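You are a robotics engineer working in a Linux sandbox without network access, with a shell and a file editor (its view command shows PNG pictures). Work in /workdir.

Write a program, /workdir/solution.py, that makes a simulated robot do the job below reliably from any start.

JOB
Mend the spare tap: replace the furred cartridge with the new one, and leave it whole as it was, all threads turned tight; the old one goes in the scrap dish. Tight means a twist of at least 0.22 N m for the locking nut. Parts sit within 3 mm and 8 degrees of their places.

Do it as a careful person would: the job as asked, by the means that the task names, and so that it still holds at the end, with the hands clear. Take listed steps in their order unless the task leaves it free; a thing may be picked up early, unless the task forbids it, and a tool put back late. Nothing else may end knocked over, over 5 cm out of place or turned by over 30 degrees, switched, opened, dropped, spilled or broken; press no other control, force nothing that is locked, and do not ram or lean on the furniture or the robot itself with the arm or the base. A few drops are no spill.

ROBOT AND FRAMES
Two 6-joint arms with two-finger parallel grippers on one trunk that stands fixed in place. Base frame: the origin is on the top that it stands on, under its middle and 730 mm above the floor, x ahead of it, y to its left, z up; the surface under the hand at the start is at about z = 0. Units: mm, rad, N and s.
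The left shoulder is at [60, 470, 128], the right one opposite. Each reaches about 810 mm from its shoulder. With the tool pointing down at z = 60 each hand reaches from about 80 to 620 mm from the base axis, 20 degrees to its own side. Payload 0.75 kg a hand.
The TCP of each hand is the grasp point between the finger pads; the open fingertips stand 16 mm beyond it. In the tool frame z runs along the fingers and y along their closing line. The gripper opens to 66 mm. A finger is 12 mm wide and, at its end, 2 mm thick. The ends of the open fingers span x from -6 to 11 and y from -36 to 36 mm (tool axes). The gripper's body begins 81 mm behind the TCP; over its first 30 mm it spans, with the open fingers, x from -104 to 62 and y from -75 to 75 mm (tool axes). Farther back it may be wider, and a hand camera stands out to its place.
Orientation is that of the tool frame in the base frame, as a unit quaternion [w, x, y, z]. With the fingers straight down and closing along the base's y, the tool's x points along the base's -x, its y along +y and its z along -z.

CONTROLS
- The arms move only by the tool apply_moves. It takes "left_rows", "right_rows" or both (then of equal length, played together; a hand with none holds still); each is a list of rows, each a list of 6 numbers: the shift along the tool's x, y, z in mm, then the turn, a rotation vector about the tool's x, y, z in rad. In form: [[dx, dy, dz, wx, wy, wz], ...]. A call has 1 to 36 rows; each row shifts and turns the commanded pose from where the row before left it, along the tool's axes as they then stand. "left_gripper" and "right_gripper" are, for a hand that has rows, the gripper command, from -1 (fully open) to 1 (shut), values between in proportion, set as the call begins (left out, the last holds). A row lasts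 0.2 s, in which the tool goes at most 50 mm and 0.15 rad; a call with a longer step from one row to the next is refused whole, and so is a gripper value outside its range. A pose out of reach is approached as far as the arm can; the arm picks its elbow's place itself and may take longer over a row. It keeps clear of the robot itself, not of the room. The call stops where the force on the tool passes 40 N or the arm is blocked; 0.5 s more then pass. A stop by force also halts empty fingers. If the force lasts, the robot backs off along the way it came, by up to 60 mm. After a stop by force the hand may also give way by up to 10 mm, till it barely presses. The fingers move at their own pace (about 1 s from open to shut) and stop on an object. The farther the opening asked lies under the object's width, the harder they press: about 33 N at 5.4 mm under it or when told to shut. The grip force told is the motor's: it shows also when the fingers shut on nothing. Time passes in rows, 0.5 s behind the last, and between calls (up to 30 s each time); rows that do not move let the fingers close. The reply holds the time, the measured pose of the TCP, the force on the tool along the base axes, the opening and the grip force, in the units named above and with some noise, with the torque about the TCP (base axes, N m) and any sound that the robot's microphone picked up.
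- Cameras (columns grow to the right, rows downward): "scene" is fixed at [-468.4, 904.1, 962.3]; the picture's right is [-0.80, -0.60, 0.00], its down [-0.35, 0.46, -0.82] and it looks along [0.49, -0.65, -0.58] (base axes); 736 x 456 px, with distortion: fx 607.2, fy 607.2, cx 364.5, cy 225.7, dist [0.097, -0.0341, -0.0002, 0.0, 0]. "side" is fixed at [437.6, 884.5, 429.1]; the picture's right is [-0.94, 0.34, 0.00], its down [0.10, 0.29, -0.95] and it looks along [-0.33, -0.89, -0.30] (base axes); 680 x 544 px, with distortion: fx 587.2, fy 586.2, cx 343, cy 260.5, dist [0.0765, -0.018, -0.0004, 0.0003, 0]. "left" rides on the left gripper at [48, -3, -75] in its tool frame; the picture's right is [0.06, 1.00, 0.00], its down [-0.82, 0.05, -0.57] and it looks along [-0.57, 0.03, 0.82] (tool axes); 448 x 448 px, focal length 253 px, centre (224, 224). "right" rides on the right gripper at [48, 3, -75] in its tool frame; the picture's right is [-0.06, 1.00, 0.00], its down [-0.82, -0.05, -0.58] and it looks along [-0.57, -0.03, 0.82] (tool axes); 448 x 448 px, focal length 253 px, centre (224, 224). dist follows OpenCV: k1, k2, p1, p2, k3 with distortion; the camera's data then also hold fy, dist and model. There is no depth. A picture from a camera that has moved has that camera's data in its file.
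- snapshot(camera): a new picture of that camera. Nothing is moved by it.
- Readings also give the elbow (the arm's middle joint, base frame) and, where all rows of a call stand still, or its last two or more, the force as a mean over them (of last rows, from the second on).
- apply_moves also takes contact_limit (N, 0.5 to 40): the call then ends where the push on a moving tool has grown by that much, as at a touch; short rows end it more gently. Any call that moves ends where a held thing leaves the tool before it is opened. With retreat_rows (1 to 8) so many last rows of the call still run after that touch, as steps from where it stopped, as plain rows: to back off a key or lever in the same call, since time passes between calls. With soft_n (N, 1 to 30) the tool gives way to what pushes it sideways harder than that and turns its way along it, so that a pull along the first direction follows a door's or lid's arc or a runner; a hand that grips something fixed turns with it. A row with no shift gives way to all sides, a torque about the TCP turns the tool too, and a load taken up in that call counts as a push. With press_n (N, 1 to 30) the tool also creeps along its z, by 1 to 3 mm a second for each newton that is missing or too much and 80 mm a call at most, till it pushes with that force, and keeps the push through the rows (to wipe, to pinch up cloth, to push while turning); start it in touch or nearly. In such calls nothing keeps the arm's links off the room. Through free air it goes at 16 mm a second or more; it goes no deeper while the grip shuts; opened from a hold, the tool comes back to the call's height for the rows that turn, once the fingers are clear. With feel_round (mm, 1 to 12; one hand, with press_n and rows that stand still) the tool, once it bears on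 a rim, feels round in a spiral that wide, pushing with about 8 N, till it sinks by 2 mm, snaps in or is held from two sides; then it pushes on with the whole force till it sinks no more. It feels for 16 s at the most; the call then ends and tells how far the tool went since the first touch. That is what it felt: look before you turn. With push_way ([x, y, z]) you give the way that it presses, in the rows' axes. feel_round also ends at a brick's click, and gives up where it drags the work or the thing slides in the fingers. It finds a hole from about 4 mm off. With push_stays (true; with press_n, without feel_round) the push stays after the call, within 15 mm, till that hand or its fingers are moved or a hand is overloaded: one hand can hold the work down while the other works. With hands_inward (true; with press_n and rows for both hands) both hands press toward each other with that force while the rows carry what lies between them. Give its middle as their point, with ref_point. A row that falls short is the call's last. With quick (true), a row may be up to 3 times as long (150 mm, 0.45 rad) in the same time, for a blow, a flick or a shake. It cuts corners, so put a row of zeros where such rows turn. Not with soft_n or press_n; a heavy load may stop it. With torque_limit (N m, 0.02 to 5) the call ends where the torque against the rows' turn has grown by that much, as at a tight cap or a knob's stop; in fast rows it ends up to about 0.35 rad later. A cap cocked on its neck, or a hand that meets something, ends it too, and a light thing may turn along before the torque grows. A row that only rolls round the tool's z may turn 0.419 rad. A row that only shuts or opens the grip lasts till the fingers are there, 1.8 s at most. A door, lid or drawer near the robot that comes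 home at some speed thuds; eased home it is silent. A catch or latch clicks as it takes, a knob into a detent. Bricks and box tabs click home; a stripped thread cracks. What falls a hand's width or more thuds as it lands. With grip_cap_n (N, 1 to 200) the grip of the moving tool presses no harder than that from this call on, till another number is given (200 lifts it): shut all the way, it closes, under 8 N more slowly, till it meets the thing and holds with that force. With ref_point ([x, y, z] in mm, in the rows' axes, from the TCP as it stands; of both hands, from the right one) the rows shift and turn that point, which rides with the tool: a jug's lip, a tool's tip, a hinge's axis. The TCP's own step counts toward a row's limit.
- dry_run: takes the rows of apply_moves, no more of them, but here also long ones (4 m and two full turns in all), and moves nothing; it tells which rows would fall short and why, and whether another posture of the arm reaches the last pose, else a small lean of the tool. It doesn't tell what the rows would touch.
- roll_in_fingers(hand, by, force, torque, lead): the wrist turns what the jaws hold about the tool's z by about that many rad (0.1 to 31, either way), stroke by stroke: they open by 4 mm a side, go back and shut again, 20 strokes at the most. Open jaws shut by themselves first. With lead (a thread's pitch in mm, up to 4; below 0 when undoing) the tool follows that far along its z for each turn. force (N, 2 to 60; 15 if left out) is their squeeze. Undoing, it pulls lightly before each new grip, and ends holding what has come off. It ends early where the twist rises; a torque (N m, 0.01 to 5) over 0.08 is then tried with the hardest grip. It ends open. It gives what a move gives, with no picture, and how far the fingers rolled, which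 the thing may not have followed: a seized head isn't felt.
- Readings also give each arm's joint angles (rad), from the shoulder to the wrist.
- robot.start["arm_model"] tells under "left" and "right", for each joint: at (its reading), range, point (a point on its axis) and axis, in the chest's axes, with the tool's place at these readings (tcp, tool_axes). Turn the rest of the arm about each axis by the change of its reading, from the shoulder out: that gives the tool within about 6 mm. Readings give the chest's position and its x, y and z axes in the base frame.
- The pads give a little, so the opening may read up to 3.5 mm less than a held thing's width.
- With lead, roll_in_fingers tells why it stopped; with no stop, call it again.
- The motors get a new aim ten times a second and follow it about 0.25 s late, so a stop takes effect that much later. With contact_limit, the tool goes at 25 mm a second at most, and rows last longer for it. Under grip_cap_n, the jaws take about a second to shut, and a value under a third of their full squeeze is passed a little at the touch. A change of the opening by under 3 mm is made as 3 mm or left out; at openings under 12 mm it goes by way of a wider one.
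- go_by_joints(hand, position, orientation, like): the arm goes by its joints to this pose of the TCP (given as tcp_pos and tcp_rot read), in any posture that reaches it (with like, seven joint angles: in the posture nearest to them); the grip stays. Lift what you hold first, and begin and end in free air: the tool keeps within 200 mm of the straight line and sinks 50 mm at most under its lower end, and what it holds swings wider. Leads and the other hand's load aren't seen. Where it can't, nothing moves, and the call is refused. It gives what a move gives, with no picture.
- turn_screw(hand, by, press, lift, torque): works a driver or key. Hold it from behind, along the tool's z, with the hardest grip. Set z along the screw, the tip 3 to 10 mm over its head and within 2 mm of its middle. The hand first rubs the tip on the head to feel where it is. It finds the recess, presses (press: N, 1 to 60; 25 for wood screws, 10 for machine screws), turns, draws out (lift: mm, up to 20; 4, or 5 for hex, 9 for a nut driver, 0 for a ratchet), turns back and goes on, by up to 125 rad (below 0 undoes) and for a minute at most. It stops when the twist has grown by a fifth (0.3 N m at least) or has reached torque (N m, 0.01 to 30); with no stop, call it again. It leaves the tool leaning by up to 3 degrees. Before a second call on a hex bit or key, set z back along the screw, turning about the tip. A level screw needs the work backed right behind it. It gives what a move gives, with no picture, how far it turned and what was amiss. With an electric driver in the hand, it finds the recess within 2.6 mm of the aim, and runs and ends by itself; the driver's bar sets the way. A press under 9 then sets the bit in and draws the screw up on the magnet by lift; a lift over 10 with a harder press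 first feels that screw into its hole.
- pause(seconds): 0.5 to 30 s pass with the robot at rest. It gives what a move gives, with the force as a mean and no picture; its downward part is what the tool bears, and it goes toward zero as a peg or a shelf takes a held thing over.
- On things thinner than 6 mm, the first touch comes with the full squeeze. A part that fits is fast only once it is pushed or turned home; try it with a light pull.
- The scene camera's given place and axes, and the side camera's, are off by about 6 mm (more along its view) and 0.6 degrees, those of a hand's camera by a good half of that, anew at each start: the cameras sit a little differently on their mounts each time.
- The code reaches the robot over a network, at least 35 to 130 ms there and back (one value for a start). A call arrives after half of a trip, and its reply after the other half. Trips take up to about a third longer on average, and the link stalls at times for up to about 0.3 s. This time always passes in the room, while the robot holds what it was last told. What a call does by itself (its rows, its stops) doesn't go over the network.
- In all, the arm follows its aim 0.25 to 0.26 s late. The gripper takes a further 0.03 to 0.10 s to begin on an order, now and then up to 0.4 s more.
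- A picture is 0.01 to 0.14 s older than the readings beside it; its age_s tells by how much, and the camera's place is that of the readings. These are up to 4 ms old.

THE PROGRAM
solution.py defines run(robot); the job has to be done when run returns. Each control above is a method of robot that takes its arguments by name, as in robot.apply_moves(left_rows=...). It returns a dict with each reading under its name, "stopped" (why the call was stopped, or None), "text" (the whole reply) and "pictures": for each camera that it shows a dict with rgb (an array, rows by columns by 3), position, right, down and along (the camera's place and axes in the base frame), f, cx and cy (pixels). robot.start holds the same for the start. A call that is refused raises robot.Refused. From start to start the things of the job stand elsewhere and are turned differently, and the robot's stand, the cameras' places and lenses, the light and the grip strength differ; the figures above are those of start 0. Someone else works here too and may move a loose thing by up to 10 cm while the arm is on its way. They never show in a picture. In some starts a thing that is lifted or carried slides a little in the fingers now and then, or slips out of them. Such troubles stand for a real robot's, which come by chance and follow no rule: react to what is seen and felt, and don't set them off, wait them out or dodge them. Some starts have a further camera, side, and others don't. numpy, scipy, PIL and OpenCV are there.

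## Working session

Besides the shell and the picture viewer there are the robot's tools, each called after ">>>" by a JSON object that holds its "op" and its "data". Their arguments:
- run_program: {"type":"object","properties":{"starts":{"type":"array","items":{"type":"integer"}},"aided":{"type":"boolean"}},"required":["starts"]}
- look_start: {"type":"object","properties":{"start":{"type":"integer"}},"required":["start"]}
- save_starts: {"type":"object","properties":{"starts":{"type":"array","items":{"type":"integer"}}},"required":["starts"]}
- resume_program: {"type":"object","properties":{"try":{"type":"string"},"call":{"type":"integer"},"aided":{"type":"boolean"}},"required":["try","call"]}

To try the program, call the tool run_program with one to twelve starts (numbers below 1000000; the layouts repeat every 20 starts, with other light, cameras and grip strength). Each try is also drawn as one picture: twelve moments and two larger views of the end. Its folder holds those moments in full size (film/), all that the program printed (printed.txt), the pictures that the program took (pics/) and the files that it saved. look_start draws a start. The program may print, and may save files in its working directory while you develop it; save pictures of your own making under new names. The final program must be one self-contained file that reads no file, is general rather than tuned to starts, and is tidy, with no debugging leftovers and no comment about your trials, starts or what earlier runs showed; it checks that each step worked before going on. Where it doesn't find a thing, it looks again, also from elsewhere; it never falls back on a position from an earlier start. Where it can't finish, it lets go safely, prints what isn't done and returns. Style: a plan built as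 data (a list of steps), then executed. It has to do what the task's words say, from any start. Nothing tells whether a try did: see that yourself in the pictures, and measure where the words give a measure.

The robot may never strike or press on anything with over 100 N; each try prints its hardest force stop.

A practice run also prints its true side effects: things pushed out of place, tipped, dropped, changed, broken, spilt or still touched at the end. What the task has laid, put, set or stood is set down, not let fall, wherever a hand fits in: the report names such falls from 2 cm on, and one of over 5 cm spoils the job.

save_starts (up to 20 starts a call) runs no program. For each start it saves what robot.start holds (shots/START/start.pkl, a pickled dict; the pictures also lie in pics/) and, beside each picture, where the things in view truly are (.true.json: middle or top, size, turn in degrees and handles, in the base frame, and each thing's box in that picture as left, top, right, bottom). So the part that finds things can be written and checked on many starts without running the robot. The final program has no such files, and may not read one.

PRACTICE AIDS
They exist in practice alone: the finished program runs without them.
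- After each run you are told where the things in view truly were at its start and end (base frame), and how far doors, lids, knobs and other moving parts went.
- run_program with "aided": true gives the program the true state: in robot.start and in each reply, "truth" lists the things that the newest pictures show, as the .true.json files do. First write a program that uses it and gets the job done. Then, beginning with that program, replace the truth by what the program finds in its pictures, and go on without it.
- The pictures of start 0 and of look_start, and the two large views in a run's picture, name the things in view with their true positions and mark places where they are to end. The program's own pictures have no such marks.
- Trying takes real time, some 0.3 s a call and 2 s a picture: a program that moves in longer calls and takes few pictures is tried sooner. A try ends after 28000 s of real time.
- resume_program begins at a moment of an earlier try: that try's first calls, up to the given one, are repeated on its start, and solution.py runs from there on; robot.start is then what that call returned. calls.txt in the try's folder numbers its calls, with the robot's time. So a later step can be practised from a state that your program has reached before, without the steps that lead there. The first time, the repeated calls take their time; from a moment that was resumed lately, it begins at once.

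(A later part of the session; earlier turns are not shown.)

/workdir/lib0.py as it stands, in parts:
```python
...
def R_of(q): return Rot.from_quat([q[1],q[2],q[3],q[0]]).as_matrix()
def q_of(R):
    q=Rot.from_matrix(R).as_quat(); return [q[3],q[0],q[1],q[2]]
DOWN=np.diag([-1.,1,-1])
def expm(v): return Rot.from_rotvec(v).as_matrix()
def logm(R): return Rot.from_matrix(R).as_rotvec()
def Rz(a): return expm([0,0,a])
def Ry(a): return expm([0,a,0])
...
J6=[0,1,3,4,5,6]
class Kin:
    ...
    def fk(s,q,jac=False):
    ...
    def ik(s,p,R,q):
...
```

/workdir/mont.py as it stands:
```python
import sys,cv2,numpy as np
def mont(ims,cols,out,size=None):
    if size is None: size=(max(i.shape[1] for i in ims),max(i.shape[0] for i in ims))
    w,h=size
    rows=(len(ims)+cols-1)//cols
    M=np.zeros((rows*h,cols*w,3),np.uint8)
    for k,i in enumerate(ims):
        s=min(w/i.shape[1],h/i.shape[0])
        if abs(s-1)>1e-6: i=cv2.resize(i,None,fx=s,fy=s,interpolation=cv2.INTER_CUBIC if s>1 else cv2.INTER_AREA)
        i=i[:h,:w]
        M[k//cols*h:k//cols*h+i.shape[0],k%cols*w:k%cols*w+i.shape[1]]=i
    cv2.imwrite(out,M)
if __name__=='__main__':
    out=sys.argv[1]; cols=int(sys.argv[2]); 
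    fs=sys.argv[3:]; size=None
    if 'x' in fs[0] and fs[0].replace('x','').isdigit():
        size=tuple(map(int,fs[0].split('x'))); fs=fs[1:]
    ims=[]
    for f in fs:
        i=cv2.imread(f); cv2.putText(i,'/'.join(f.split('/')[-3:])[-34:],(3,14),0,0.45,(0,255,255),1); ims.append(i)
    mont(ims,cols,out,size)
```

```bash
cd /workdir; head -c 1300 runs/003_start0/printed.txt; grep -v '^left\|^right' runs/003_start0/printed.txt | sed -e 's/fk \[[^]]*\]//' | sed -n 8,56p
```

```text
{'stopped': None, 'text': 'left hand would fall short: row 2 (row 2: joint 5 at its end (1 is at the shoulder); short by 381.0 mm and 0.0 rad; no clear posture reaches the last pose from here)', 'left hand would fall short': 'row 2 (row 2: joint 5 at its end (1 is at the shoulder); short by 381.0 mm and 0.0 rad; no clear posture reaches the last pose from here)', 'pictures': {}}
 t 0.9 cmd [278.2  84.  323.7] meas [277.6  85.2 324.8] eq [ 0.5  1.1  2.4 -0.9 -6.2  0. ] fk [-0.  -0.1  0.5  0.8 -1.4 -0.3] F [-8.3, 17.2, -15.9] 
time: 2.9
left_tcp_pos: [202.0, 147.6, 220.4]
left_tcp_rot: [-0.005, 0.0, 1.0, 0.013]
left_ft_force: [6.7, -11.9, 4.4]
left_moment: [0.21, 0.17, -0.03]
left_finger_gap: 66.0
left_grip_force: 0.0
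left_joint angles: [1.155, -0.005, 0.0, 1.604, 0.0, 1.573, 1.155]
left_elbow: [83.0, 417.0, 428.0]
right_tcp_pos: [259.1, -130.8, 324.9]
right_tcp_rot: [-0.003, 0.0, 1.0, -0.004]
right_ft_force: [-0.2, 0.8, 0.2]
right_moment: [0.0, -0.02, -0.01]
right_finger_gap: 66.0
right_grip_force: 0.0
right_joint angles: [1.04, 0.201, 0.0, 0.979, 0.0, 1.972, 1.038]
right_elbow: [120.1, -368.0, 410.1]
chest position: [0.2, 0.1, 128.0]
chest axes: [[1.0, 0.0, 0.0], [0.0, 1.0, 0.0], [0.0, 0.0, 1.0]]
gbj t 2.9 cmd [200. 150. 230.] meas [202.  147.6 220.4] eq [  1.7 -28.8   1.7   1.3 pause t 5.3 cmd [200. 150. 230.] meas [201.5 148.4 220.2] eq [  1.3 -25.7  -2.6   1.3   0.5   1.3]  F [5.5, -11.6, 4.8] 
pause t 11.0 cmd [200. 150. 230.] meas [201.1 148.8 220.1] eq [  0.8 -24.   -5.    1.3   1.2   2.7]  F [3.4, -7.3, 1.5] 
[0, 0, 3]
 t 11.8 cmd [200. 150. 233.] meas [200.7 149.5 220.2] eq [  1.1 -23.  -15.9   0.3   8.5   3.1]  F [0.9, 0.6, -6.0] 
 t 12.6 cmd [200. 150. 236.] meas [199.9 150.2 222.4] eq [ -0.  -22.5 -19.3   0.    6.9  -0. ]  F [0.4, 2.3, -7.6] 
 t 13.4 cmd [200. 150. 239.] meas [199.9 150.  225.7] eq [ -0.7 -23.9 -16.7   0.8   3.8  -0.7]  F [-1.4, 2.3, -7.6] 
 t 14.2 cmd [200. 150. 242.] meas [200.  150.  228.5] eq [ -0.5 -23.6 -17.7   0.8   4.5  -0.4]  F [-0.3, 3.3, -8.2] 
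 t 15.0 cmd [200. 150. 245.] meas [200.  150.  231.6] eq [ -1.  -21.4 -19.9   1.8   7.2  -1. ]  F [-1.3, 2.7, -8.3] 
 t 15.8 cmd [200. 150. 248.] meas [200.1 150.2 235.4] eq [ -0.5 -20.6 -18.2   1.8   4.7  -0.5]  F [-1.1, 3.6, -8.3] 
 t 16.7 cmd [200. 150. 251.] meas [200.2 149.4 239.1] eq [ -1.3 -19.9 -16.6   2.    6.8  -1.2]  F [-2.1, 4.2, -7.9] 
 t 17.5 cmd [200. 150. 254.] meas [200.1 149.5 242.2] eq [ -1.  -17.9 -18.7   1.2   8.7  -0.9]  F [-2.2, 5.2, -8.7] 
 t 18.3 cmd [200. 150. 257.] meas [200.  149.5 245.5] eq [ -1.3 -17.4 -18.2   1.2   7.8  -1.2]  F [-1.3, 4.8, -8.1] 
[0, 0, -3]
 t 19.1 cmd [200. 150. 254.] meas [200.1 149.1 245.9] eq [ -1.  -18.5  -5.5   0.4  -2.   -1. ]  F [1.8, -3.2, 2.3] 
 t 20.0 cmd [200. 150. 251.] meas [200.7 148.  244.9] eq [ -1.4 -18.5   1.3   1.7  -1.7  -1.3]  F [4.3, -8.6, 6.1] 
 t 20.8 cmd [200. 150. 248.] meas [200.8 148.2 241. ] eq [ -0.4 -19.8  -0.2   0.7  -1.5  -0.3]  F [3.3, -10.0, 6.1] 
 t 21.6 cmd [200. 150. 245.] meas [200.5 148.6 237.7] eq [ -1.6 -20.8  -0.1   2.3  -4.3  -1.5]  F [3.9, -9.9, 5.6] 
 t 22.5 cmd [200. 150. 242.] meas [200.8 148.5 235.1] eq [ -0.5 -20.5   0.9   1.5  -3.8  -0.4]  F [3.5, -10.1, 5.6] 
 t 23.3 cmd [200. 150. 239.] meas [200.9 148.3 231.7] eq [  0.  -20.2  -0.7   0.7  -0.6   0. ]  F [3.0, -8.8, 6.3] 
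 t 24.1 cmd [200. 150. 236.] meas [200.7 148.5 228.7] eq [ -0.3 -19.6  -1.5   0.7  -0.5  -0.3]  F [3.7, -8.1, 6.7] 
 t 24.9 cmd [200. 150. 233.] meas [200.8 148.1 226.3] eq [ -0.5 -21.1   2.3   0.7  -2.7  -0.5]  F [2.8, -8.6, 6.5] 
 t 25.7 cmd [200. 150. 230.] meas [200.9 148.4 222.7] eq [ -0.3 -21.8   1.1   1.5  -2.7  -0.3]  F [4.0, -9.6, 5.6] 
[0, 3, 0]
 t 26.6 cmd [200. 153. 230.] meas [200.3 149.9 220.2] eq [ -3.5 -28.7   0.6   1.3   0.2  -1.6]  F [4.5, -11.2, 5.5] 
 t 27.4 cmd [200. 156. 230.] meas [200.2 152.4 220.1] eq [ -3.9 -31.8   3.6   0.4  -2.3  -1.9]  F [4.6, -13.6, 4.7] 
 t 28.2 cmd [200. 159. 230.] meas [200.3 155.3 220.5] eq [ -3.9 -32.2   5.1   0.5  -3.4  -1.9]  F [4.8, -12.5, 6.0] 
 t 29.0 cmd [200. 162. 230.] meas [200.8 159.1 221. ] eq [ -2.3 -28.6   2.4   1.6  -1.6  -2.3]  F [4.1, -11.8, 5.5] 
 t 29.8 cmd [200. 165. 230.] meas [199.9 161.7 220.9] eq [ -4.2 -29.2   2.4  -0.2  -1.9  -4.2]  F [4.2, -12.2, 6.1] 
 t 30.7 cmd [200. 168. 230.] meas [200.  164.5 221. ] eq [ -4.3 -29.9   3.3  -0.1  -2.1  -4.3]  F [4.9, -12.3, 5.4] 
 t 31.5 cmd [200. 171. 230.] meas [200.  167.5 221.1] eq [ -4.5 -29.8   3.3   0.   -2.1  -4.5]  F [4.1, -12.5, 5.7] 
 t 32.3 cmd [200. 174. 230.] meas [199.9 170.4 220.9] eq [ -5.5 -31.2   3.9   1.   -3.1  -3.6]  F [4.9, -11.7, 5.7] 
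 t 33.2 cmd [200. 177. 230.] meas [199.9 173.1 221.3] eq [ -5.6 -30.8   4.6   0.3  -2.4  -3.6]  F [5.2, -12.0, 6.5] 
[0, -3, 0]
 t 34.0 cmd [200. 174. 230.] meas [199.9 173.2 221.3] eq [ -1.5 -21.6  -5.4   0.3  -1.6   0.5]  F [1.1, -3.6, -0.2] 
 t 34.8 cmd [200. 171. 230.] meas [200.  173.  221.5] eq [  1.3 -12.9 -14.3   2.   -0.6   3.3]  F [-0.5, 2.8, -3.8] 
 t 35.6 cmd [200. 168. 230.] meas [200.2 171.2 224.1] eq [  3.3  -3.5 -16.    2.2   0.6   3.3]  F [-3.6, 10.2, -5.8] 
 t 36.5 cmd [200. 165. 230.] meas [200.1 168.5 224.7] eq [  4.4   0.  -17.8   0.5   2.5   4.4]  F [-4.0, 10.8, -6.2] 
 t 37.3 cmd [200. 162. 230.] meas [200.4 165.4 225.1] eq [  5.5   0.6 -17.1  -0.4   3.1   3.6]  F [-4.2, 11.0, -6.7] 
 t 38.1 cmd [200. 159. 230.] meas [200.2 162.8 224.4] eq [  5.    0.9 -19.7   0.3   3.6   3. ]  F [-4.1, 10.8, -5.5] 
 t 39.1 cmd [200. 156. 230.] meas [199.9 158.5 224.5] eq [  3.   -1.4 -16.8  -0.5   4.8   3. ]  F [-3.5, 11.5, -6.4] 
 t 39.9 cmd [200. 153. 230.] meas [200. 156. 224.] eq [  3.9  -0.  -20.   -0.6   6.7   3.9]  F [-3.6, 10.1, -7.7] 
 t 40.7 cmd [200. 150. 230.] meas [200.2 152.9 224.5] eq [  3.7   1.2 -19.8   0.4   7.8   3.7]  F [-3.4, 11.0, -6.7] 
[3, 0, 0]
 t 41.5 cmd [203. 150. 230.] meas [201.4 151.6 224.3] eq [ -2.6  -0.3 -18.7   0.4   8.2  -0.6]  F [-5.1, 11.0, -7.4] 
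 t 42.4 cmd [206. 150. 230.] meas [205.1 151.2 224. ] eq [ -0.6  -4.2 -15.1  -0.5   5.9  -0.6]  F [-6.0, 10.6, -7.2] 
 t 43.2 cmd [209. 150. 230.] meas [207.7 152.3 224.5] eq [ -0.4  -0.3 -18.1  -0.4   4.9  -0.4]  F [-5.6, 10.1, -6.7] 
 t 44.0 cmd [212. 150. 230.] meas [210.2 151.7 224.3] eq [ -2.4  -1.4 -17.4  -0.3   5.4  -0.4]  F [-5.8, 10.3, -7.5] 
 t 44.8 cmd [215. 150. 230.] meas [212.8 151.5 223.9] eq [ -3.6  -1.4 -18.8  -0.2   6.7  -1.6]  F [-6.3, 10.2, -7.0] 
 t 45.6 cmd [218. 150. 230.] meas [215.7 151.4 224.6] eq [ -4.   -1.4 -16.3  -0.1   4.4  -4. ]  F [-6.4, 9.6, -5.8] 
```

```bash
cd /workdir; cat > an1.py <<'E'
from lib0 import *
import sys
np.set_printoptions(precision=2,suppress=True,linewidth=200)
st=pickle.load(open('shots/0/start.pkl','rb')); k=Kin(st['arm_model']['left'])
L=pickle.load(open('runs/003_start0/log.pkl','rb'))[1:]
E=[];T=[]
for tag,p,R,o in L:
    q=np.array(o['left_joint angles'])[J6]; qm,_=k.ik(np.array(o['left_tcp_pos']),R_of(o['left_tcp_rot']),q); qc,_=k.ik(p,R,q)
    _,_,J=k.fk(qm,True); J[:3]/=1000
    T.append(J.T@np.r_[o['left_ft_force'],o['left_moment']]); E.append((qc-q)*1000)
E=np.array(E);T=np.array(T)
for j in range(6):
    A=np.c_[T[:,j],np.ones(len(T))]; c=np.linalg.lstsq(A,E[:,j],rcond=None)[0]
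    print(j,c,np.std(A@c-E[:,j]),np.percentile(T[:,j],[5,95]),np.percentile(E[:,j],[5,95]))
print(L[-1][3]['text'])
E
python3 an1.py
```

```text
0 [-7.91 -0.47] 1.9411356322291147 [-0.44  0.41] [-5.18  4.31]
1 [  4.96 -19.48] 10.41213268423062 [-0.93  2.16] [-31.18   0.99]
2 [-2.57 -8.21] 2.1724793035008267 [-4.17  4.33] [-19.38   4.54]
3 [-0.01  0.69] 0.006245466344587039 [-0.25  0.25] [0.68 0.69]
4 [1.78 2.22] 2.310777461551571 [-2.43  2.23] [-3.49  7.07]
5 [-45.73   0.86] 2.3636799068236365 [-0.04  0.04] [-4.08  4.48]
time: 62.9
left_tcp_pos: [201.4, 149.0, 219.4]
left_tcp_rot: [-0.006, 0.001, 1.0, 0.014]
left_ft_force: [3.6, -7.8, 2.4]
left_mean force: [5.07, -9.44, 3.59]
left_moment: [0.16, 0.05, -0.01]
left_finger_gap: 66.0
left_grip_force: 0.0
left_joint angles: [1.155, -0.007, 0.0, 1.609, 0.0, 1.571, 1.154]
left_elbow: [82.9, 418.0, 427.7]
right_tcp_pos: [259.2, -130.9, 324.9]
right_tcp_rot: [-0.003, 0.0, 1.0, -0.004]
right_ft_force: [-0.4, -0.6, 0.1]
right_mean force: [-0.09, 0.08, 0.07]
right_moment: [-0.02, -0.01, -0.03]
right_finger_gap: 66.0
right_grip_force: 0.1
right_joint angles: [1.038, 0.199, 0.0, 0.981, 0.002, 1.972, 1.038]
right_elbow: [120.1, -368.0, 410.1]
chest position: [0.2, 0.1, 128.0]
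chest axes: [[1.0, 0.0, 0.0], [0.0, 1.0, 0.0], [0.0, 0.0, 1.0]]
```

```bash
cd /workdir; cat > an1.py <<'E'
from lib0 import *
import sys
np.set_printoptions(precision=2,suppress=True,linewidth=200)
st=pickle.load(open('shots/0/start.pkl','rb')); k=Kin(st['arm_model']['left'])
L=pickle.load(open('runs/003_start0/log.pkl','rb'))[1:]
E=[];W=[];T=[];T2=[]
for tag,p,R,o in L:
    q=np.array(o['left_joint angles'])[J6]; qm,_=k.ik(np.array(o['left_tcp_pos']),R_of(o['left_tcp_rot']),q); qc,_=k.ik(p,R,q)
    pp,RR,J=k.fk(qm,True); J[:3]/=1000
    w=np.r_[o['left_ft_force'],o['left_moment']]
    W.append(w); E.append((qc-q)*1000); T.append(J.T@w)
    T2.append(J.T@np.r_[w[:3],np.cross(-RR[:,2]*0.2,w[:3])])
E=np.array(E);W=np.array(W);T2=np.array(T2)
A=np.c_[W,np.ones(len(W))]
for j in range(6):
    c=np.linalg.lstsq(A,E[:,j],rcond=None)[0]
    print(j,c,np.std(A@c-E[:,j]))
A=np.c_[E,np.ones(len(W))]
for j in range(6):
    c=np.linalg.lstsq(A,W[:,j],rcond=None)[0]
    print('W',j,c,np.std(A@c-W[:,j]))
print(np.linalg.inv(J.T))
for j in range(3):
    A=np.c_[T2[:,j],np.ones(len(T2))]; c=np.linalg.lstsq(A,E[:,j],rcond=None)[0]
    print(j,c,np.std(A@c-E[:,j]),np.percentile(T2[:,j],[5,95]),np.percentile(E[:,j],[5,95]))
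E
python3 an1.py
```

```text
0 [  2.11   1.14   0.2    0.55   4.14 -10.65   0.1 ] 1.7838592461768454
1 [ -0.86   2.01   2.1   -3.63   6.17 -17.69 -12.05] 2.0478306067936973
2 [-0.06 -0.25  1.38  0.02 -9.96  5.94 -7.17] 1.5723930782333546
3 [ 0.   -0.   -0.    0.01  0.02 -0.03  0.69] 0.004976576271297053
4 [ -0.03   0.04  -0.16 -10.47   0.59  -5.04   1.96] 1.0966617452367973
5 [ 1.99  1.03  0.04  0.15  9.08 -0.09  0.65] 1.6232430519404877
W 0 [  0.15  -0.18   0.27  32.45   0.06   0.16 -22.71] 0.7278338924501713
W 1 [   0.05    0.32   -0.6  -103.75    0.05   -0.07   70.62] 1.3605344877633976
W 2 [ -0.07   0.07   0.65  64.98  -0.11   0.15 -39.13] 0.976587280768729
W 3 [-0.    0.    0.    2.39 -0.06  0.   -1.47] 0.07796759495405574
W 4 [-0.    0.    0.    2.03 -0.02  0.01 -1.34] 0.044829961513321935
W 5 [-0.01  0.    0.   -0.75 -0.    0.    0.53] 0.023440545013573184
[[-2.56  1.33 -1.59 -0.08  0.25 -2.56]
 [-1.13 -3.03  3.6  -0.03 -0.58 -1.13]
 [-0.   -0.1  -3.21 -0.    3.32  0.  ]
 [ 0.23  0.6  -0.7  -0.4   1.01  0.24]
 [-0.51  0.27 -0.31  0.9   0.45 -0.54]
 [-0.02 -0.    0.    0.03 -0.    0.98]]
0 [-7.54 -0.43] 1.8985469439703484 [-0.47  0.45] [-5.18  4.31]
1 [ -8.59 -11.1 ] 3.505241408904867 [-1.33  2.27] [-31.18   0.99]
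2 [-5.   -6.98] 1.6467792231160896 [-1.97  2.46] [-19.38   4.54]
```

```bash
cd /workdir; cat > lib1.py <<'E'
from lib0 import *
np.set_printoptions(precision=1,suppress=True,linewidth=200)
LOG=[]
class Arm:
    BIAS=np.array([0,-15,-8,0,2,0])*1e-3
    BAND=np.array([4,15,10.5,1,4.5,3])*1e-3
    def __init__(s,robot,h):
        s.r=robot; s.h=h; s.k=Kin(robot.start['arm_model'][h])
        s.read(robot.start)
        s.x=np.c_[s.BIAS,s.BAND]; s.P=np.array([np.diag([(0.5*b+1e-3)**2,(0.25*b+.5e-3)**2]) for b in s.BAND])
        s.pc,s.Rc=s.p,s.R
        s.synced=False
    def read(s,o):
        h=s.h; s.o=o
        s.p=np.array(o[h+'_tcp_pos'],float); s.R=R_of(o[h+'_tcp_rot']); s.qr=np.array(o[h+'_joint angles'])[J6]
        s.q=s.k.ik(s.p,s.R,s.qr)[0]
        s.F=np.array(o[h+'_ft_force']); s.gap=o[h+'_finger_gap']
    def joints(s,p,R):
        q,e=s.k.ik(p,R,s.q)
        pc,Rc=s.k.fk(q+s.x[:,0])
        o=s.r.go_by_joints(hand=s.h,position=list(pc),orientation=q_of(Rc),like=list(np.insert(q,2,0)))
        s.pc,s.Rc=pc,Rc; s.read(o); s.synced=True
    def play(s,poses,**k):
        rows=[];p,R=s.pc,s.Rc
        for pp,RR in poses:
            rows.append([float(v) for v in np.r_[R.T@(pp-p),logm(R.T@RR)]]); p,R=pp,RR
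        o=s.r.apply_moves(**{s.h+'_rows':rows},**k)
        s.pc,s.Rc=p,R; s.read(o)
        return o
    def step(s,p,R,speed=25,**k):
        p=np.array(p,float); rv=logm(R@s.R.T)
        n=int(max(1,np.ceil(np.linalg.norm(p-s.p)/speed),np.ceil(np.linalg.norm(rv)/0.1)))
        fr=list(np.arange(1,n+1)/n)
        if np.linalg.norm(p-s.p)/n>8: fr=fr[:-1]+[1-0.4/n,1-0.12/n,1]
        qs=[s.q]
        for f in fr:
            q,e=s.k.ik(s.p+f*(p-s.p),expm(rv*f)@s.R,qs[-1]); qs.append(q)
            if e>0.5: raise RuntimeError('out of reach')
        qs=np.array(qs); dead=np.array([.6,.6,.8,2,1.5,2])*1e-3
        at=qs[0].copy(); sg=np.zeros(6); poses=[]
        for q in qs[1:]:
            m=np.abs(q-at)>dead; sg[m]=np.sign(q-at)[m]; at[m]=q[m]
            qc=q+s.x[:,0]+sg*s.x[:,1]; poses.append(s.k.fk(qc))
        poses+=[poses[-1]]*2+[s.k.fk(qs[-1]+s.x[:,0])]
        q0=s.q
        o=s.play(poses,**k)
        if o['stopped']: print('STOP',o['stopped'])
        far=np.abs(qs[-1]-q0)[1:3].sum()
        for j in range(6):
            s.P[j]+=np.diag([(0.02*far*s.BAND[j]/0.015)**2+(.3e-3)**2,(.1e-3)**2])
            if sg[j]:
                H=np.array([1,sg[j]]); K=s.P[j]@H/(H@s.P[j]@H+(1.2e-3)**2)
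                s.x[j]+=K*(qc[j]-s.q[j]-H@s.x[j]); s.P[j]-=np.outer(K,H@s.P[j])
        s.sg=sg; s.eq=qs[-1]-s.q
        return o
    def go(s,p,R,tol=0.6,tries=5,speed=25,verbose=True,**k):
        for i in range(tries):
            o=s.step(p,R,speed,**k)
            e=np.array(p)-s.p; a=np.degrees(logm(R@s.R.T))
            if verbose: print(s.h[0],i,'to',np.array(p),'e',e,a,'sg',s.sg.astype(int),'eq',s.eq*1e3,'b',s.x[:,0]*1e3,'d',s.x[:,1]*1e3,'F',s.F)
            if np.linalg.norm(e)<tol and np.linalg.norm(a)<0.4 or o['stopped']: break
        return o
    def snap(s,tag='',cam=None):
        o=s.r.snapshot(camera=cam or s.h)
        LOG.append(dict(tag=tag,hand=s.h,pic=o['pictures'][cam or s.h],read={k:v for k,v in s.o.items() if k!='pictures'},truth=o.get('truth')))
        return o['pictures'][cam or s.h]
def dump(robot): pickle.dump(dict(start=robot.start,log=LOG),open('log.pkl','wb'))
def truth(o,name):
    for t in o['truth'] if isinstance(o['truth'],list) else o['truth']['things']:
        if t['name']==name and 'centre' in t: return t
E
cat > solution.py <<'E'
import sys; sys.path.insert(0,'/workdir')
from lib1 import *
def run(robot):
  try:
    L=Arm(robot,'left');R=Arm(robot,'right')
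    c=np.array(truth(robot.start,'dome cover')['centre']); c[2]=0
    R.joints(np.array([230,-350,300.]),DOWN)
    L.joints(c+[0,40,280],DOWN)
    for d,yaw,pit in [((0,0,270),0,0),((0,0,220),0,0),((0,0,220),-45,0),((0,0,220),-90,0),((0,0,220),45,0),((0,0,220),90,0),((0,0,220),150,0),((0,0,270),150,0),((0,0,270),90,0),((0,0,270),0,0),((0,0,270),-90,0),
        ((50,60,260),0,20),((-50,0,260),0,10),((0,100,260),-90,20),((0,140,240),-90,0),((0,0,220),0,0)]:
        Rr=Rz(np.radians(yaw))@Ry(np.radians(pit))@DOWN
        L.go(c+d,Rr); L.snap()
  finally: dump(robot)
E
```

```text
(no output)
```

>>> {"op": "run_program", "data": {"starts": [0,1], "aided": true}}

```text
start 0: the program crashed; ended at 40 s after 26 calls; force stops 0; side effects: none; picture: runs/004_start0/film.png
truly, at the start (base frame, mm): new cartridge middle [201.0, -84.0, 46.0], turned -9.0 degrees; dome cover middle [145.0, 45.0, 140.0], turned -90.0 degrees; tap lever middle [145.0, 79.0, 173.0], turned -90.0 degrees; scrap dish top [110.0, -175.0, 19.0], turned -8.0 degrees; tap body middle [145.0, 71.0, 73.0], turned -90.0 degrees; tap board middle [195.0, 55.0, 8.0], turned -90.0 degrees; spare tap leaflet middle [462.0, 232.0, 133.0], turned -92.0 degrees; scrap dish middle [110.0, -175.0, 26.0], turned -8.0 degrees
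truly, at the end (base frame, mm): new cartridge middle [201.0, -84.0, 46.0], turned -9.0 degrees; dome cover middle [145.0, 45.0, 140.0], turned -90.0 degrees; tap lever middle [145.0, 79.0, 173.0], turned -90.0 degrees; scrap dish top [110.0, -175.0, 19.0], turned -8.0 degrees; tap body middle [145.0, 71.0, 73.0], turned -90.0 degrees; tap board middle [195.0, 55.0, 8.0], turned -90.0 degrees; scrap dish middle [110.0, -175.0, 26.0], turned -8.0 degrees; spare tap leaflet middle [462.0, 232.0, 133.0], turned -92.0 degrees
.8  1.6] F [-0.1 -1.7  0.4]
l 0 to [145.  45. 220.] e [ 0.6 -1.  -0.4] [-0.3 -0.   0.1] sg [ 0  0  1  0 -1 -1] eq [-1.2  0.7  0.3  0.6 -5.4  1.2] b [  0.4 -20.8  -5.7   0.6  -2.4  -1.6] d [ 2.6 16.5  6.6  0.9  4.   1.4] F [-1.9  4.8 -4. ]
l 1 to [145.  45. 220.] e [-1.4  0.3  0.2] [0.  0.1 0. ] sg [-1  1  0  0 -1  0] eq [ 2.3 -1.3  1.2  1.7  1.2  2.8] b [  1.2 -21.1  -5.7   0.6  -2.2  -1.6] d [ 2.5 16.3  6.6  0.9  4.   1.4] F [ 1.1 -4.   2.1]
l 2 to [145.  45. 220.] e [ 0.1  0.5 -0.3] [ 0.1 -0.   0.2] sg [ 1 -1  1  0  0  1] eq [ 0.1 -0.6  1.8 -1.1  0.4  3.1] b [  1.2 -21.3  -5.1   0.6  -2.2  -0.5] d [ 2.5 16.4  6.7  0.9  4.   2. ] F [  2.2 -10.6   5.8]
l 0 to [145.  45. 220.] e [-0.2 -0.3 -0.2] [-0.   0.2  0.3] sg [ 0  0  1  0  0 -1] eq [-0.7  1.3 -1.3  2.8  0.5  5.1] b [  1.2 -21.3  -5.4   0.6  -2.2   0.9] d [ 2.5 16.4  6.6  0.9  4.   1.4] F [ 0.   3.9 -5.1]
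l 0 to [145.  45. 220.] e [ 0.   0.7 -0.1] [-0.   0.1  0.2] sg [-1  1 -1  1  0  1] eq [-1.2 -2.9  4.5  2.  -2.   2.9] b [  0.9 -22.1  -4.1   1.6  -2.2   1.6] d [ 2.6 16.1  5.8  1.3  4.   1.8] F [  2.7 -10.3   4.6]
l 1 to [145.  45. 220.] e [ 0.3  0.4 -0.2] [ 0.  -0.1 -0. ] sg [-1 -1  1  0 -1  1] eq [ 0.  -1.   2.1 -2.  -0.7 -0.6] b [  0.9 -22.3  -3.6   1.6  -2.4   1.5] d [ 2.6 16.3  6.   1.3  4.   1.8] F [  2.  -10.9   4.9]
l 0 to [145.  45. 220.] e [ 0.5  0.3 -0.3] [ 0.1 -0.1  0.2] sg [ 0 -1  1 -1  0  1] eq [-0.5  0.   1.  -1.7  0.1  2.2] b [  0.9 -22.3  -3.4   1.   -2.4   2. ] d [ 2.6 16.3  6.   1.6  4.   1.9] F [ 0.5  2.7 -2.7]
l 1 to [145.  45. 220.] e [ 0.1 -0.5 -0.4] [-0.2  0.  -0.2] sg [0 0 1 0 0 1] eq [-0.3 -0.3  1.7  0.6 -4.2 -3.1] b [  0.9 -22.3  -3.1   1.   -2.4   1.4] d [ 2.6 16.3  6.1  1.6  4.   1.7] F [ 1.1 -3.4  1.1]
l 2 to [145.  45. 220.] e [ 0.  -0.1  0.3] [ 0.   0.  -0.2] sg [ 0  0  1  0 -1 -1] eq [ 0.   0.4 -1.6  0.   1.2 -2.8] b [  0.9 -22.3  -3.4   1.   -2.    0.6] d [ 2.6 16.3  6.1  1.6  4.   2.1] F [ 1.3 -5.5  1.6]
Traceback (most recent call last):
  File "solution.py", line 12, in run
    L.go(c+d,Rr); L.snap()
    ~~~~^^^^^^^^
  File "/workdir/lib1.py", line 58, in go
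    o=s.step(p,R,speed,**k)
  File "/workdir/lib1.py", line 38, in step
    if e>0.5: raise RuntimeError('out of reach')
              ^^^^^^^^^^^^^^^^^^^^^^^^^^^^^^^^^^
RuntimeError: out of reach

start 1: the program crashed; ended at 42 s after 28 calls; force stops 0; side effects: none; picture: runs/004_start1/film.png
truly, at the start (base frame, mm): new cartridge middle [318.0, -114.0, 46.0], turned 57.0 degrees; dome cover middle [245.0, 45.0, 140.0], turned -90.0 degrees; tap lever middle [245.0, 79.0, 173.0], turned -90.0 degrees; scrap dish top [189.0, -161.0, 19.0], turned -99.0 degrees; tap body middle [245.0, 71.0, 73.0], turned -90.0 degrees; scrap dish middle [189.0, -161.0, 26.0], turned -99.0 degrees; tap board middle [295.0, 55.0, 8.0], turned -90.0 degrees; spare tap leaflet middle [550.0, 276.0, 133.0], turned -85.0 degrees
truly, at the end (base frame, mm): new cartridge middle [318.0, -114.0, 46.0], turned 57.0 degrees; dome cover middle [245.0, 45.0, 140.0], turned -90.0 degrees; tap lever middle [245.0, 79.0, 173.0], turned -90.0 degrees; scrap dish top [189.0, -161.0, 19.0], turned -99.0 degrees; tap body middle [245.0, 71.0, 73.0], turned -90.0 degrees; tap board middle [295.0, 55.0, 8.0], turned -90.0 degrees; scrap dish middle [189.0, -161.0, 26.0], turned -99.0 degrees; spare tap leaflet middle [550.0, 276.0, 133.0], turned -85.0 degrees
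0.3] d [ 2.8 19.5  5.3  1.   1.4  2.4] F [ 1.4 -2.6 -0.3]
l 1 to [245.  45. 220.] e [ 0.5 -0.5  1.5] [-0.2 -0.1  0. ] sg [ 0  1  1  1 -1  0] eq [-0.7 -0.3 -4.6  0.4  0.4 -0.7] b [ -0.4 -24.6  -7.1   0.2   0.7   0.3] d [ 2.8 19.5  4.6  1.   1.3  2.4] F [-2.2  5.8 -5.7]
l 2 to [245.  45. 220.] e [-0.7 -0.5  0. ] [0. 0. 0.] sg [-1  0 -1  0  0  0] eq [ 1.8  0.8 -1.2  0.   0.4  1.8] b [  0.1 -24.6  -7.4   0.2   0.7   0.3] d [ 2.5 19.5  4.8  1.   1.3  2.4] F [ 1.9 -4.5  0.9]
l 3 to [245.  45. 220.] e [-0.6 -0.6 -0.4] [0. 0. 0.] sg [ 1  1 -1  0  0  0] eq [ 1.7  1.1 -0.4  0.  -0.7  1.7] b [  0.5 -24.3  -7.5   0.2   0.7   0.3] d [ 2.7 19.6  4.8  1.   1.3  2.4] F [-0.7  2.5 -2.5]
l 4 to [245.  45. 220.] e [ 0.3 -0.2  0.7] [-0.1 -0.1  0. ] sg [1 1 0 0 0 0] eq [-0.1  0.1 -2.4 -0.7  0.5 -0.2] b [  0.5 -24.3  -7.5   0.2   0.7   0.3] d [ 2.7 19.6  4.8  1.   1.3  2.4] F [-2.   5.9 -6.3]
l 0 to [245.  45. 220.] e [0.  0.7 0.2] [ 0.2  0.1 -0.2] sg [ 0  0 -1  0  0  1] eq [-0.6  0.8 -1.9 -0.1  5.1 -3.7] b [  0.5 -24.3  -7.9   0.2   0.7  -1.1] d [ 2.7 19.6  4.9  1.   1.3  1.8] F [ 3.3 -4.6  0.5]
l 1 to [245.  45. 220.] e [0.4 0.1 0. ] [0.1 0.  0.2] sg [ 0  1 -1  0  1 -1] eq [-0.9  2.  -3.1 -0.   3.1  3.1] b [  0.5 -23.9  -8.6   0.2   1.7  -0.1] d [ 2.7 19.7  5.1  1.   1.6  1.3] F [-0.8  3.1 -3.6]
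l 0 to [245.  45. 220.] e [-0.2  0.4  0.6] [0.  0.2 0.2] sg [-1  1 -1  0  1  1] eq [-1.1 -0.6 -1.   2.6  2.8  2.1] b [  0.2 -24.   -8.8   0.2   2.5   0.4] d [ 2.9 19.7  5.2  1.   1.9  1.6] F [-1.7  3.9 -4.2]
l 1 to [245.  45. 220.] e [ 0.  -0.5 -1.9] [ 0.1  0.2 -0.2] sg [-1 -1 -1  1  1  1] eq [-1.   3.5  0.9  3.4 -1.5 -3.4] b [ -0.  -23.   -8.6   1.6   2.1  -0.4] d [ 3.  19.2  5.1  1.4  1.8  1.2] F [ 3.3 -6.7  3.8]
l 2 to [245.  45. 220.] e [ 0.4  0.  -0.3] [ 0.2 -0.  -0.1] sg [-1  1  1  1  0 -1] eq [-0.3  2.7 -3.2 -1.1  3.1 -1.8] b [ -0.1 -22.4  -9.5   1.3   2.1  -0.8] d [ 3.  19.4  4.6  1.3  1.8  1.5] F [ 1.9 -2.8  0.9]
Traceback (most recent call last):
  File "solution.py", line 12, in run
    L.go(c+d,Rr); L.snap()
    ~~~~^^^^^^^^
  File "/workdir/lib1.py", line 58, in go
    o=s.step(p,R,speed,**k)
  File "/workdir/lib1.py", line 38, in step
    if e>0.5: raise RuntimeError('out of reach')
              ^^^^^^^^^^^^^^^^^^^^^^^^^^^^^^^^^^
RuntimeError: out of reach
```

```bash
cd /workdir; sed -i 's/150,0)/-150,0)/g' solution.py; cat >> lib1.py <<'E'
_f=[None]
def print(*a):
    import builtins
    if _f[0] is None: _f[0]=open('dbg.txt','w')
    builtins.print(*a,file=_f[0],flush=True)
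E
python3 - <<'E'
s=open('/workdir/solution.py').read()
s=s.replace("((0,0,270),-150,0),((0,0,270),90,0),((0,0,270),0,0),((0,0,270),-90,0),","((0,0,270),-90,0),((0,0,270),-150,0),((0,0,270),-90,0),((0,0,270),0,0),((0,0,270),80,0),").replace("((0,0,220),90,0),((0,0,220),-150,0)","((0,0,220),80,0),((0,0,220),0,0),((0,0,220),-150,0)")
open('/workdir/solution.py','w').write(s)
E
```

```text
(no output)
```

>>> {"op": "run_program", "data": {"starts": [0,1], "aided": true}}

```text
start 0: the program ran to its end; ended at 138 s after 83 calls; force stops 0; side effects: none; picture: runs/005_start0/film.png
truly, at the start (base frame, mm): new cartridge middle [201.0, -84.0, 46.0], turned -9.0 degrees; dome cover middle [145.0, 45.0, 140.0], turned -90.0 degrees; tap lever middle [145.0, 79.0, 173.0], turned -90.0 degrees; scrap dish top [110.0, -175.0, 19.0], turned -8.0 degrees; tap body middle [145.0, 71.0, 73.0], turned -90.0 degrees; tap board middle [195.0, 55.0, 8.0], turned -90.0 degrees; spare tap leaflet middle [462.0, 232.0, 133.0], turned -92.0 degrees; scrap dish middle [110.0, -175.0, 26.0], turned -8.0 degrees
truly, at the end (base frame, mm): new cartridge middle [201.0, -84.0, 46.0], turned -9.0 degrees; dome cover middle [145.0, 45.0, 140.0], turned -90.0 degrees; tap lever middle [145.0, 79.0, 173.0], turned -90.0 degrees; scrap dish top [110.0, -175.0, 19.0], turned -8.0 degrees; tap body middle [145.0, 71.0, 73.0], turned -90.0 degrees; tap board middle [195.0, 55.0, 8.0], turned -90.0 degrees; scrap dish middle [110.0, -175.0, 26.0], turned -8.0 degrees; spare tap leaflet middle [462.0, 232.0, 133.0], turned -92.0 degrees

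start 1: the program ran to its end; ended at 150 s after 94 calls; force stops 0; side effects: none; picture: runs/005_start1/film.png
truly, at the start (base frame, mm): new cartridge middle [318.0, -114.0, 46.0], turned 57.0 degrees; dome cover middle [245.0, 45.0, 140.0], turned -90.0 degrees; tap lever middle [245.0, 79.0, 173.0], turned -90.0 degrees; scrap dish top [189.0, -161.0, 19.0], turned -99.0 degrees; tap body middle [245.0, 71.0, 73.0], turned -90.0 degrees; scrap dish middle [189.0, -161.0, 26.0], turned -99.0 degrees; tap board middle [295.0, 55.0, 8.0], turned -90.0 degrees; spare tap leaflet middle [550.0, 276.0, 133.0], turned -85.0 degrees
truly, at the end (base frame, mm): new cartridge middle [318.0, -114.0, 46.0], turned 57.0 degrees; dome cover middle [245.0, 45.0, 140.0], turned -90.0 degrees; tap lever middle [245.0, 79.0, 173.0], turned -90.0 degrees; scrap dish top [189.0, -161.0, 19.0], turned -99.0 degrees; tap body middle [245.0, 71.0, 73.0], turned -90.0 degrees; tap board middle [295.0, 55.0, 8.0], turned -90.0 degrees; scrap dish middle [189.0, -161.0, 26.0], turned -99.0 degrees; spare tap leaflet middle [550.0, 276.0, 133.0], turned -85.0 degrees
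```

```bash
cd /workdir; cat > an2.py <<'E'
from lib0 import *
import cv2,sys
from mont import mont
def proj(pic,P):
    d=np.asarray(P,float)-pic['position']; z=d@pic['along']
    return np.c_[pic['cx']+pic['f']*(d@pic['right'])/z,pic['cy']+pic['f']*(d@pic['down'])/z]
D=pickle.load(open(sys.argv[1]+'/log.pkl','rb'))
c=np.array([float(sys.argv[2]),45,0])
ims=[]
for e in D['log']:
    im=e['pic']['rgb'][:,:,::-1].copy()
    P=c+np.array([[-60,-75,27],[60,-75,27],[60,75,27],[-60,75,27]])
    cv2.polylines(im,[np.int32(proj(e['pic'],P))],True,(0,255,0),1)
    t=np.linspace(0,6.28,30); cv2.polylines(im,[np.int32(proj(e['pic'],c+np.c_[21*np.cos(t),21*np.sin(t),185+0*t]))],True,(0,255,0),1)
    ims.append(im[:300])
mont(ims[:16],4,'v/a.png')
E
python3 an2.py runs/005_start0 145
```

```text
(no output)
```

View /workdir/v/a.png

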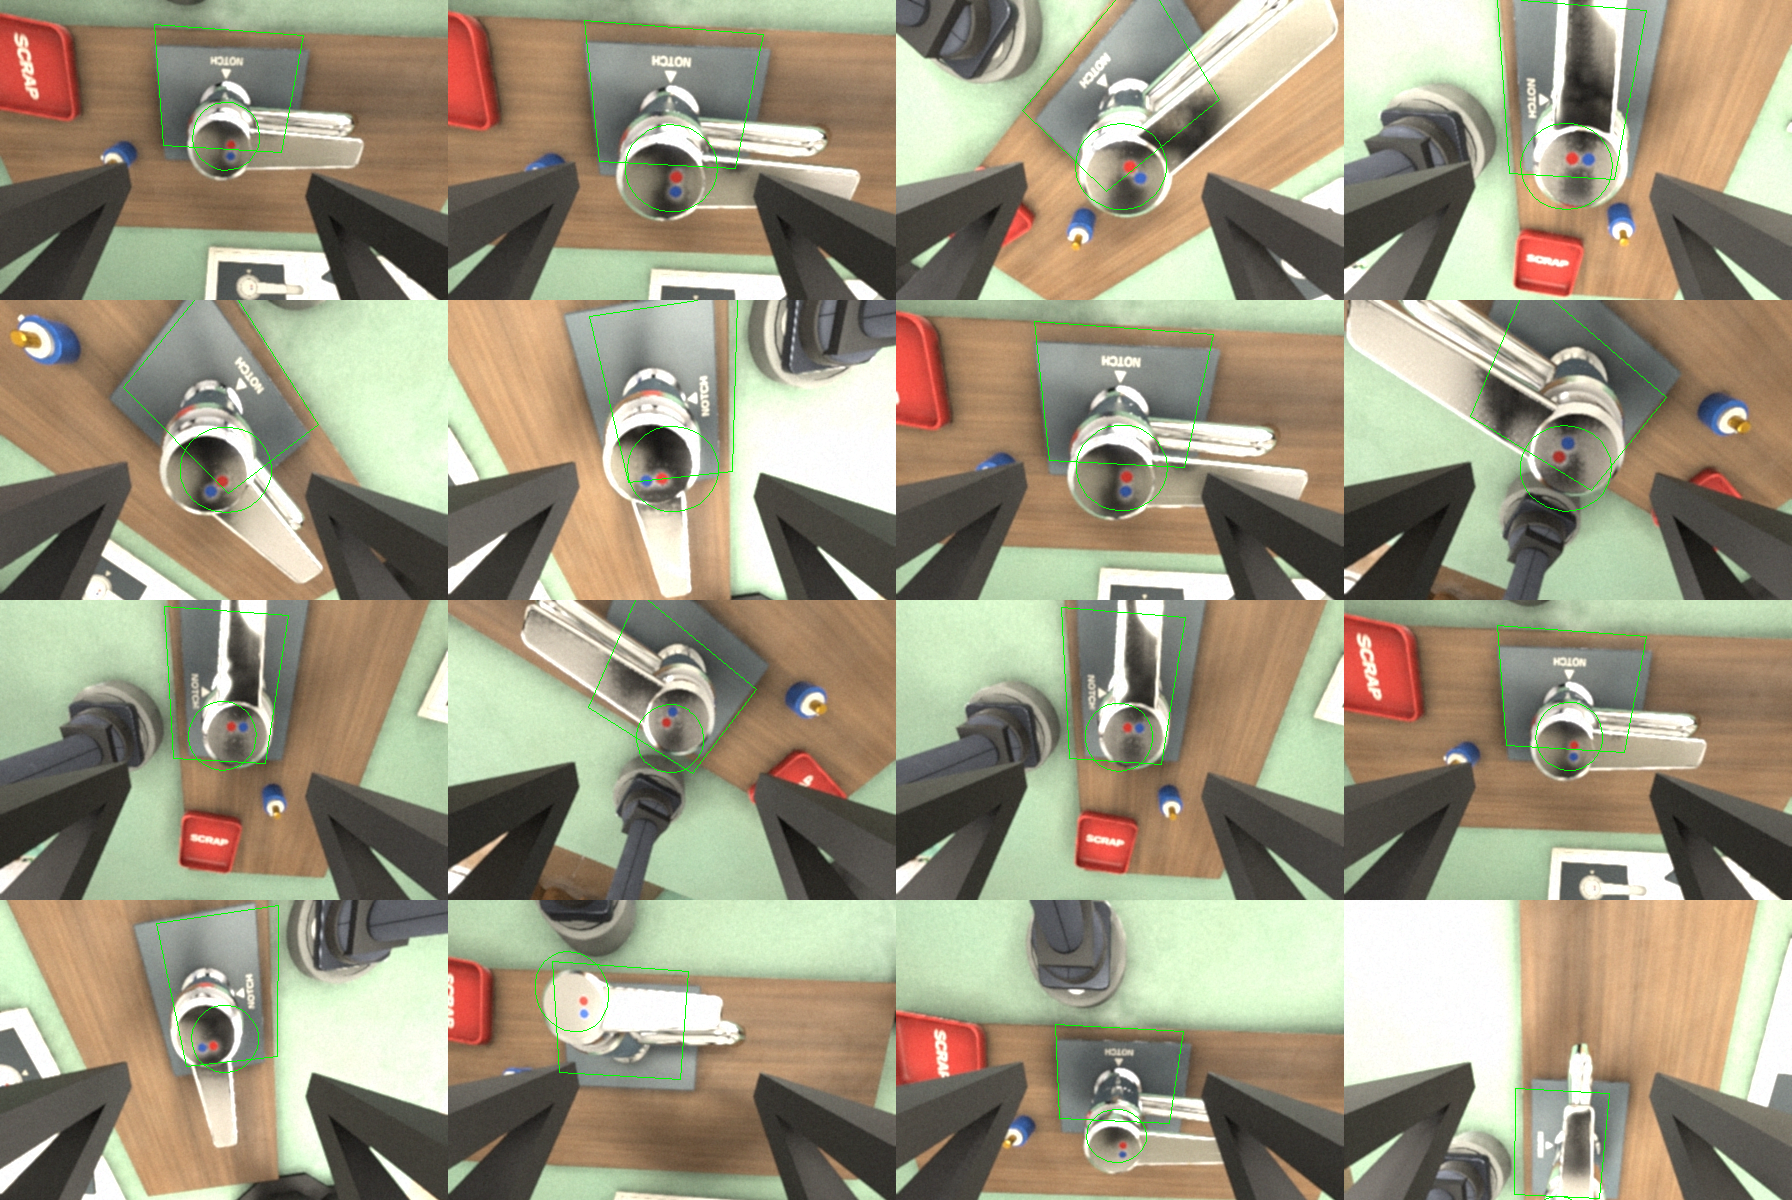

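```bash
cd /workdir; python3 - <<'E'
import pickle,cv2,numpy as np
from mont import mont
D=pickle.load(open('runs/005_start0/log.pkl','rb'))['log']
a=D[1]['pic']['rgb'][20:240,110:350,::-1]
b=cv2.imread('runs/002_start0/pics/028_right.png')[30:210,200:448]
f=a.astype(float); w=np.clip(128+4*(f[...,2]-f[...,1]),0,255).astype(np.uint8)
c=cv2.imread('shots/5/pics/000_side.png')[280:450,300:520]
mont([a,np.dstack([w]*3),b,c],2,'v/a.png',(800,640))
E
```

```text
(no output)
```

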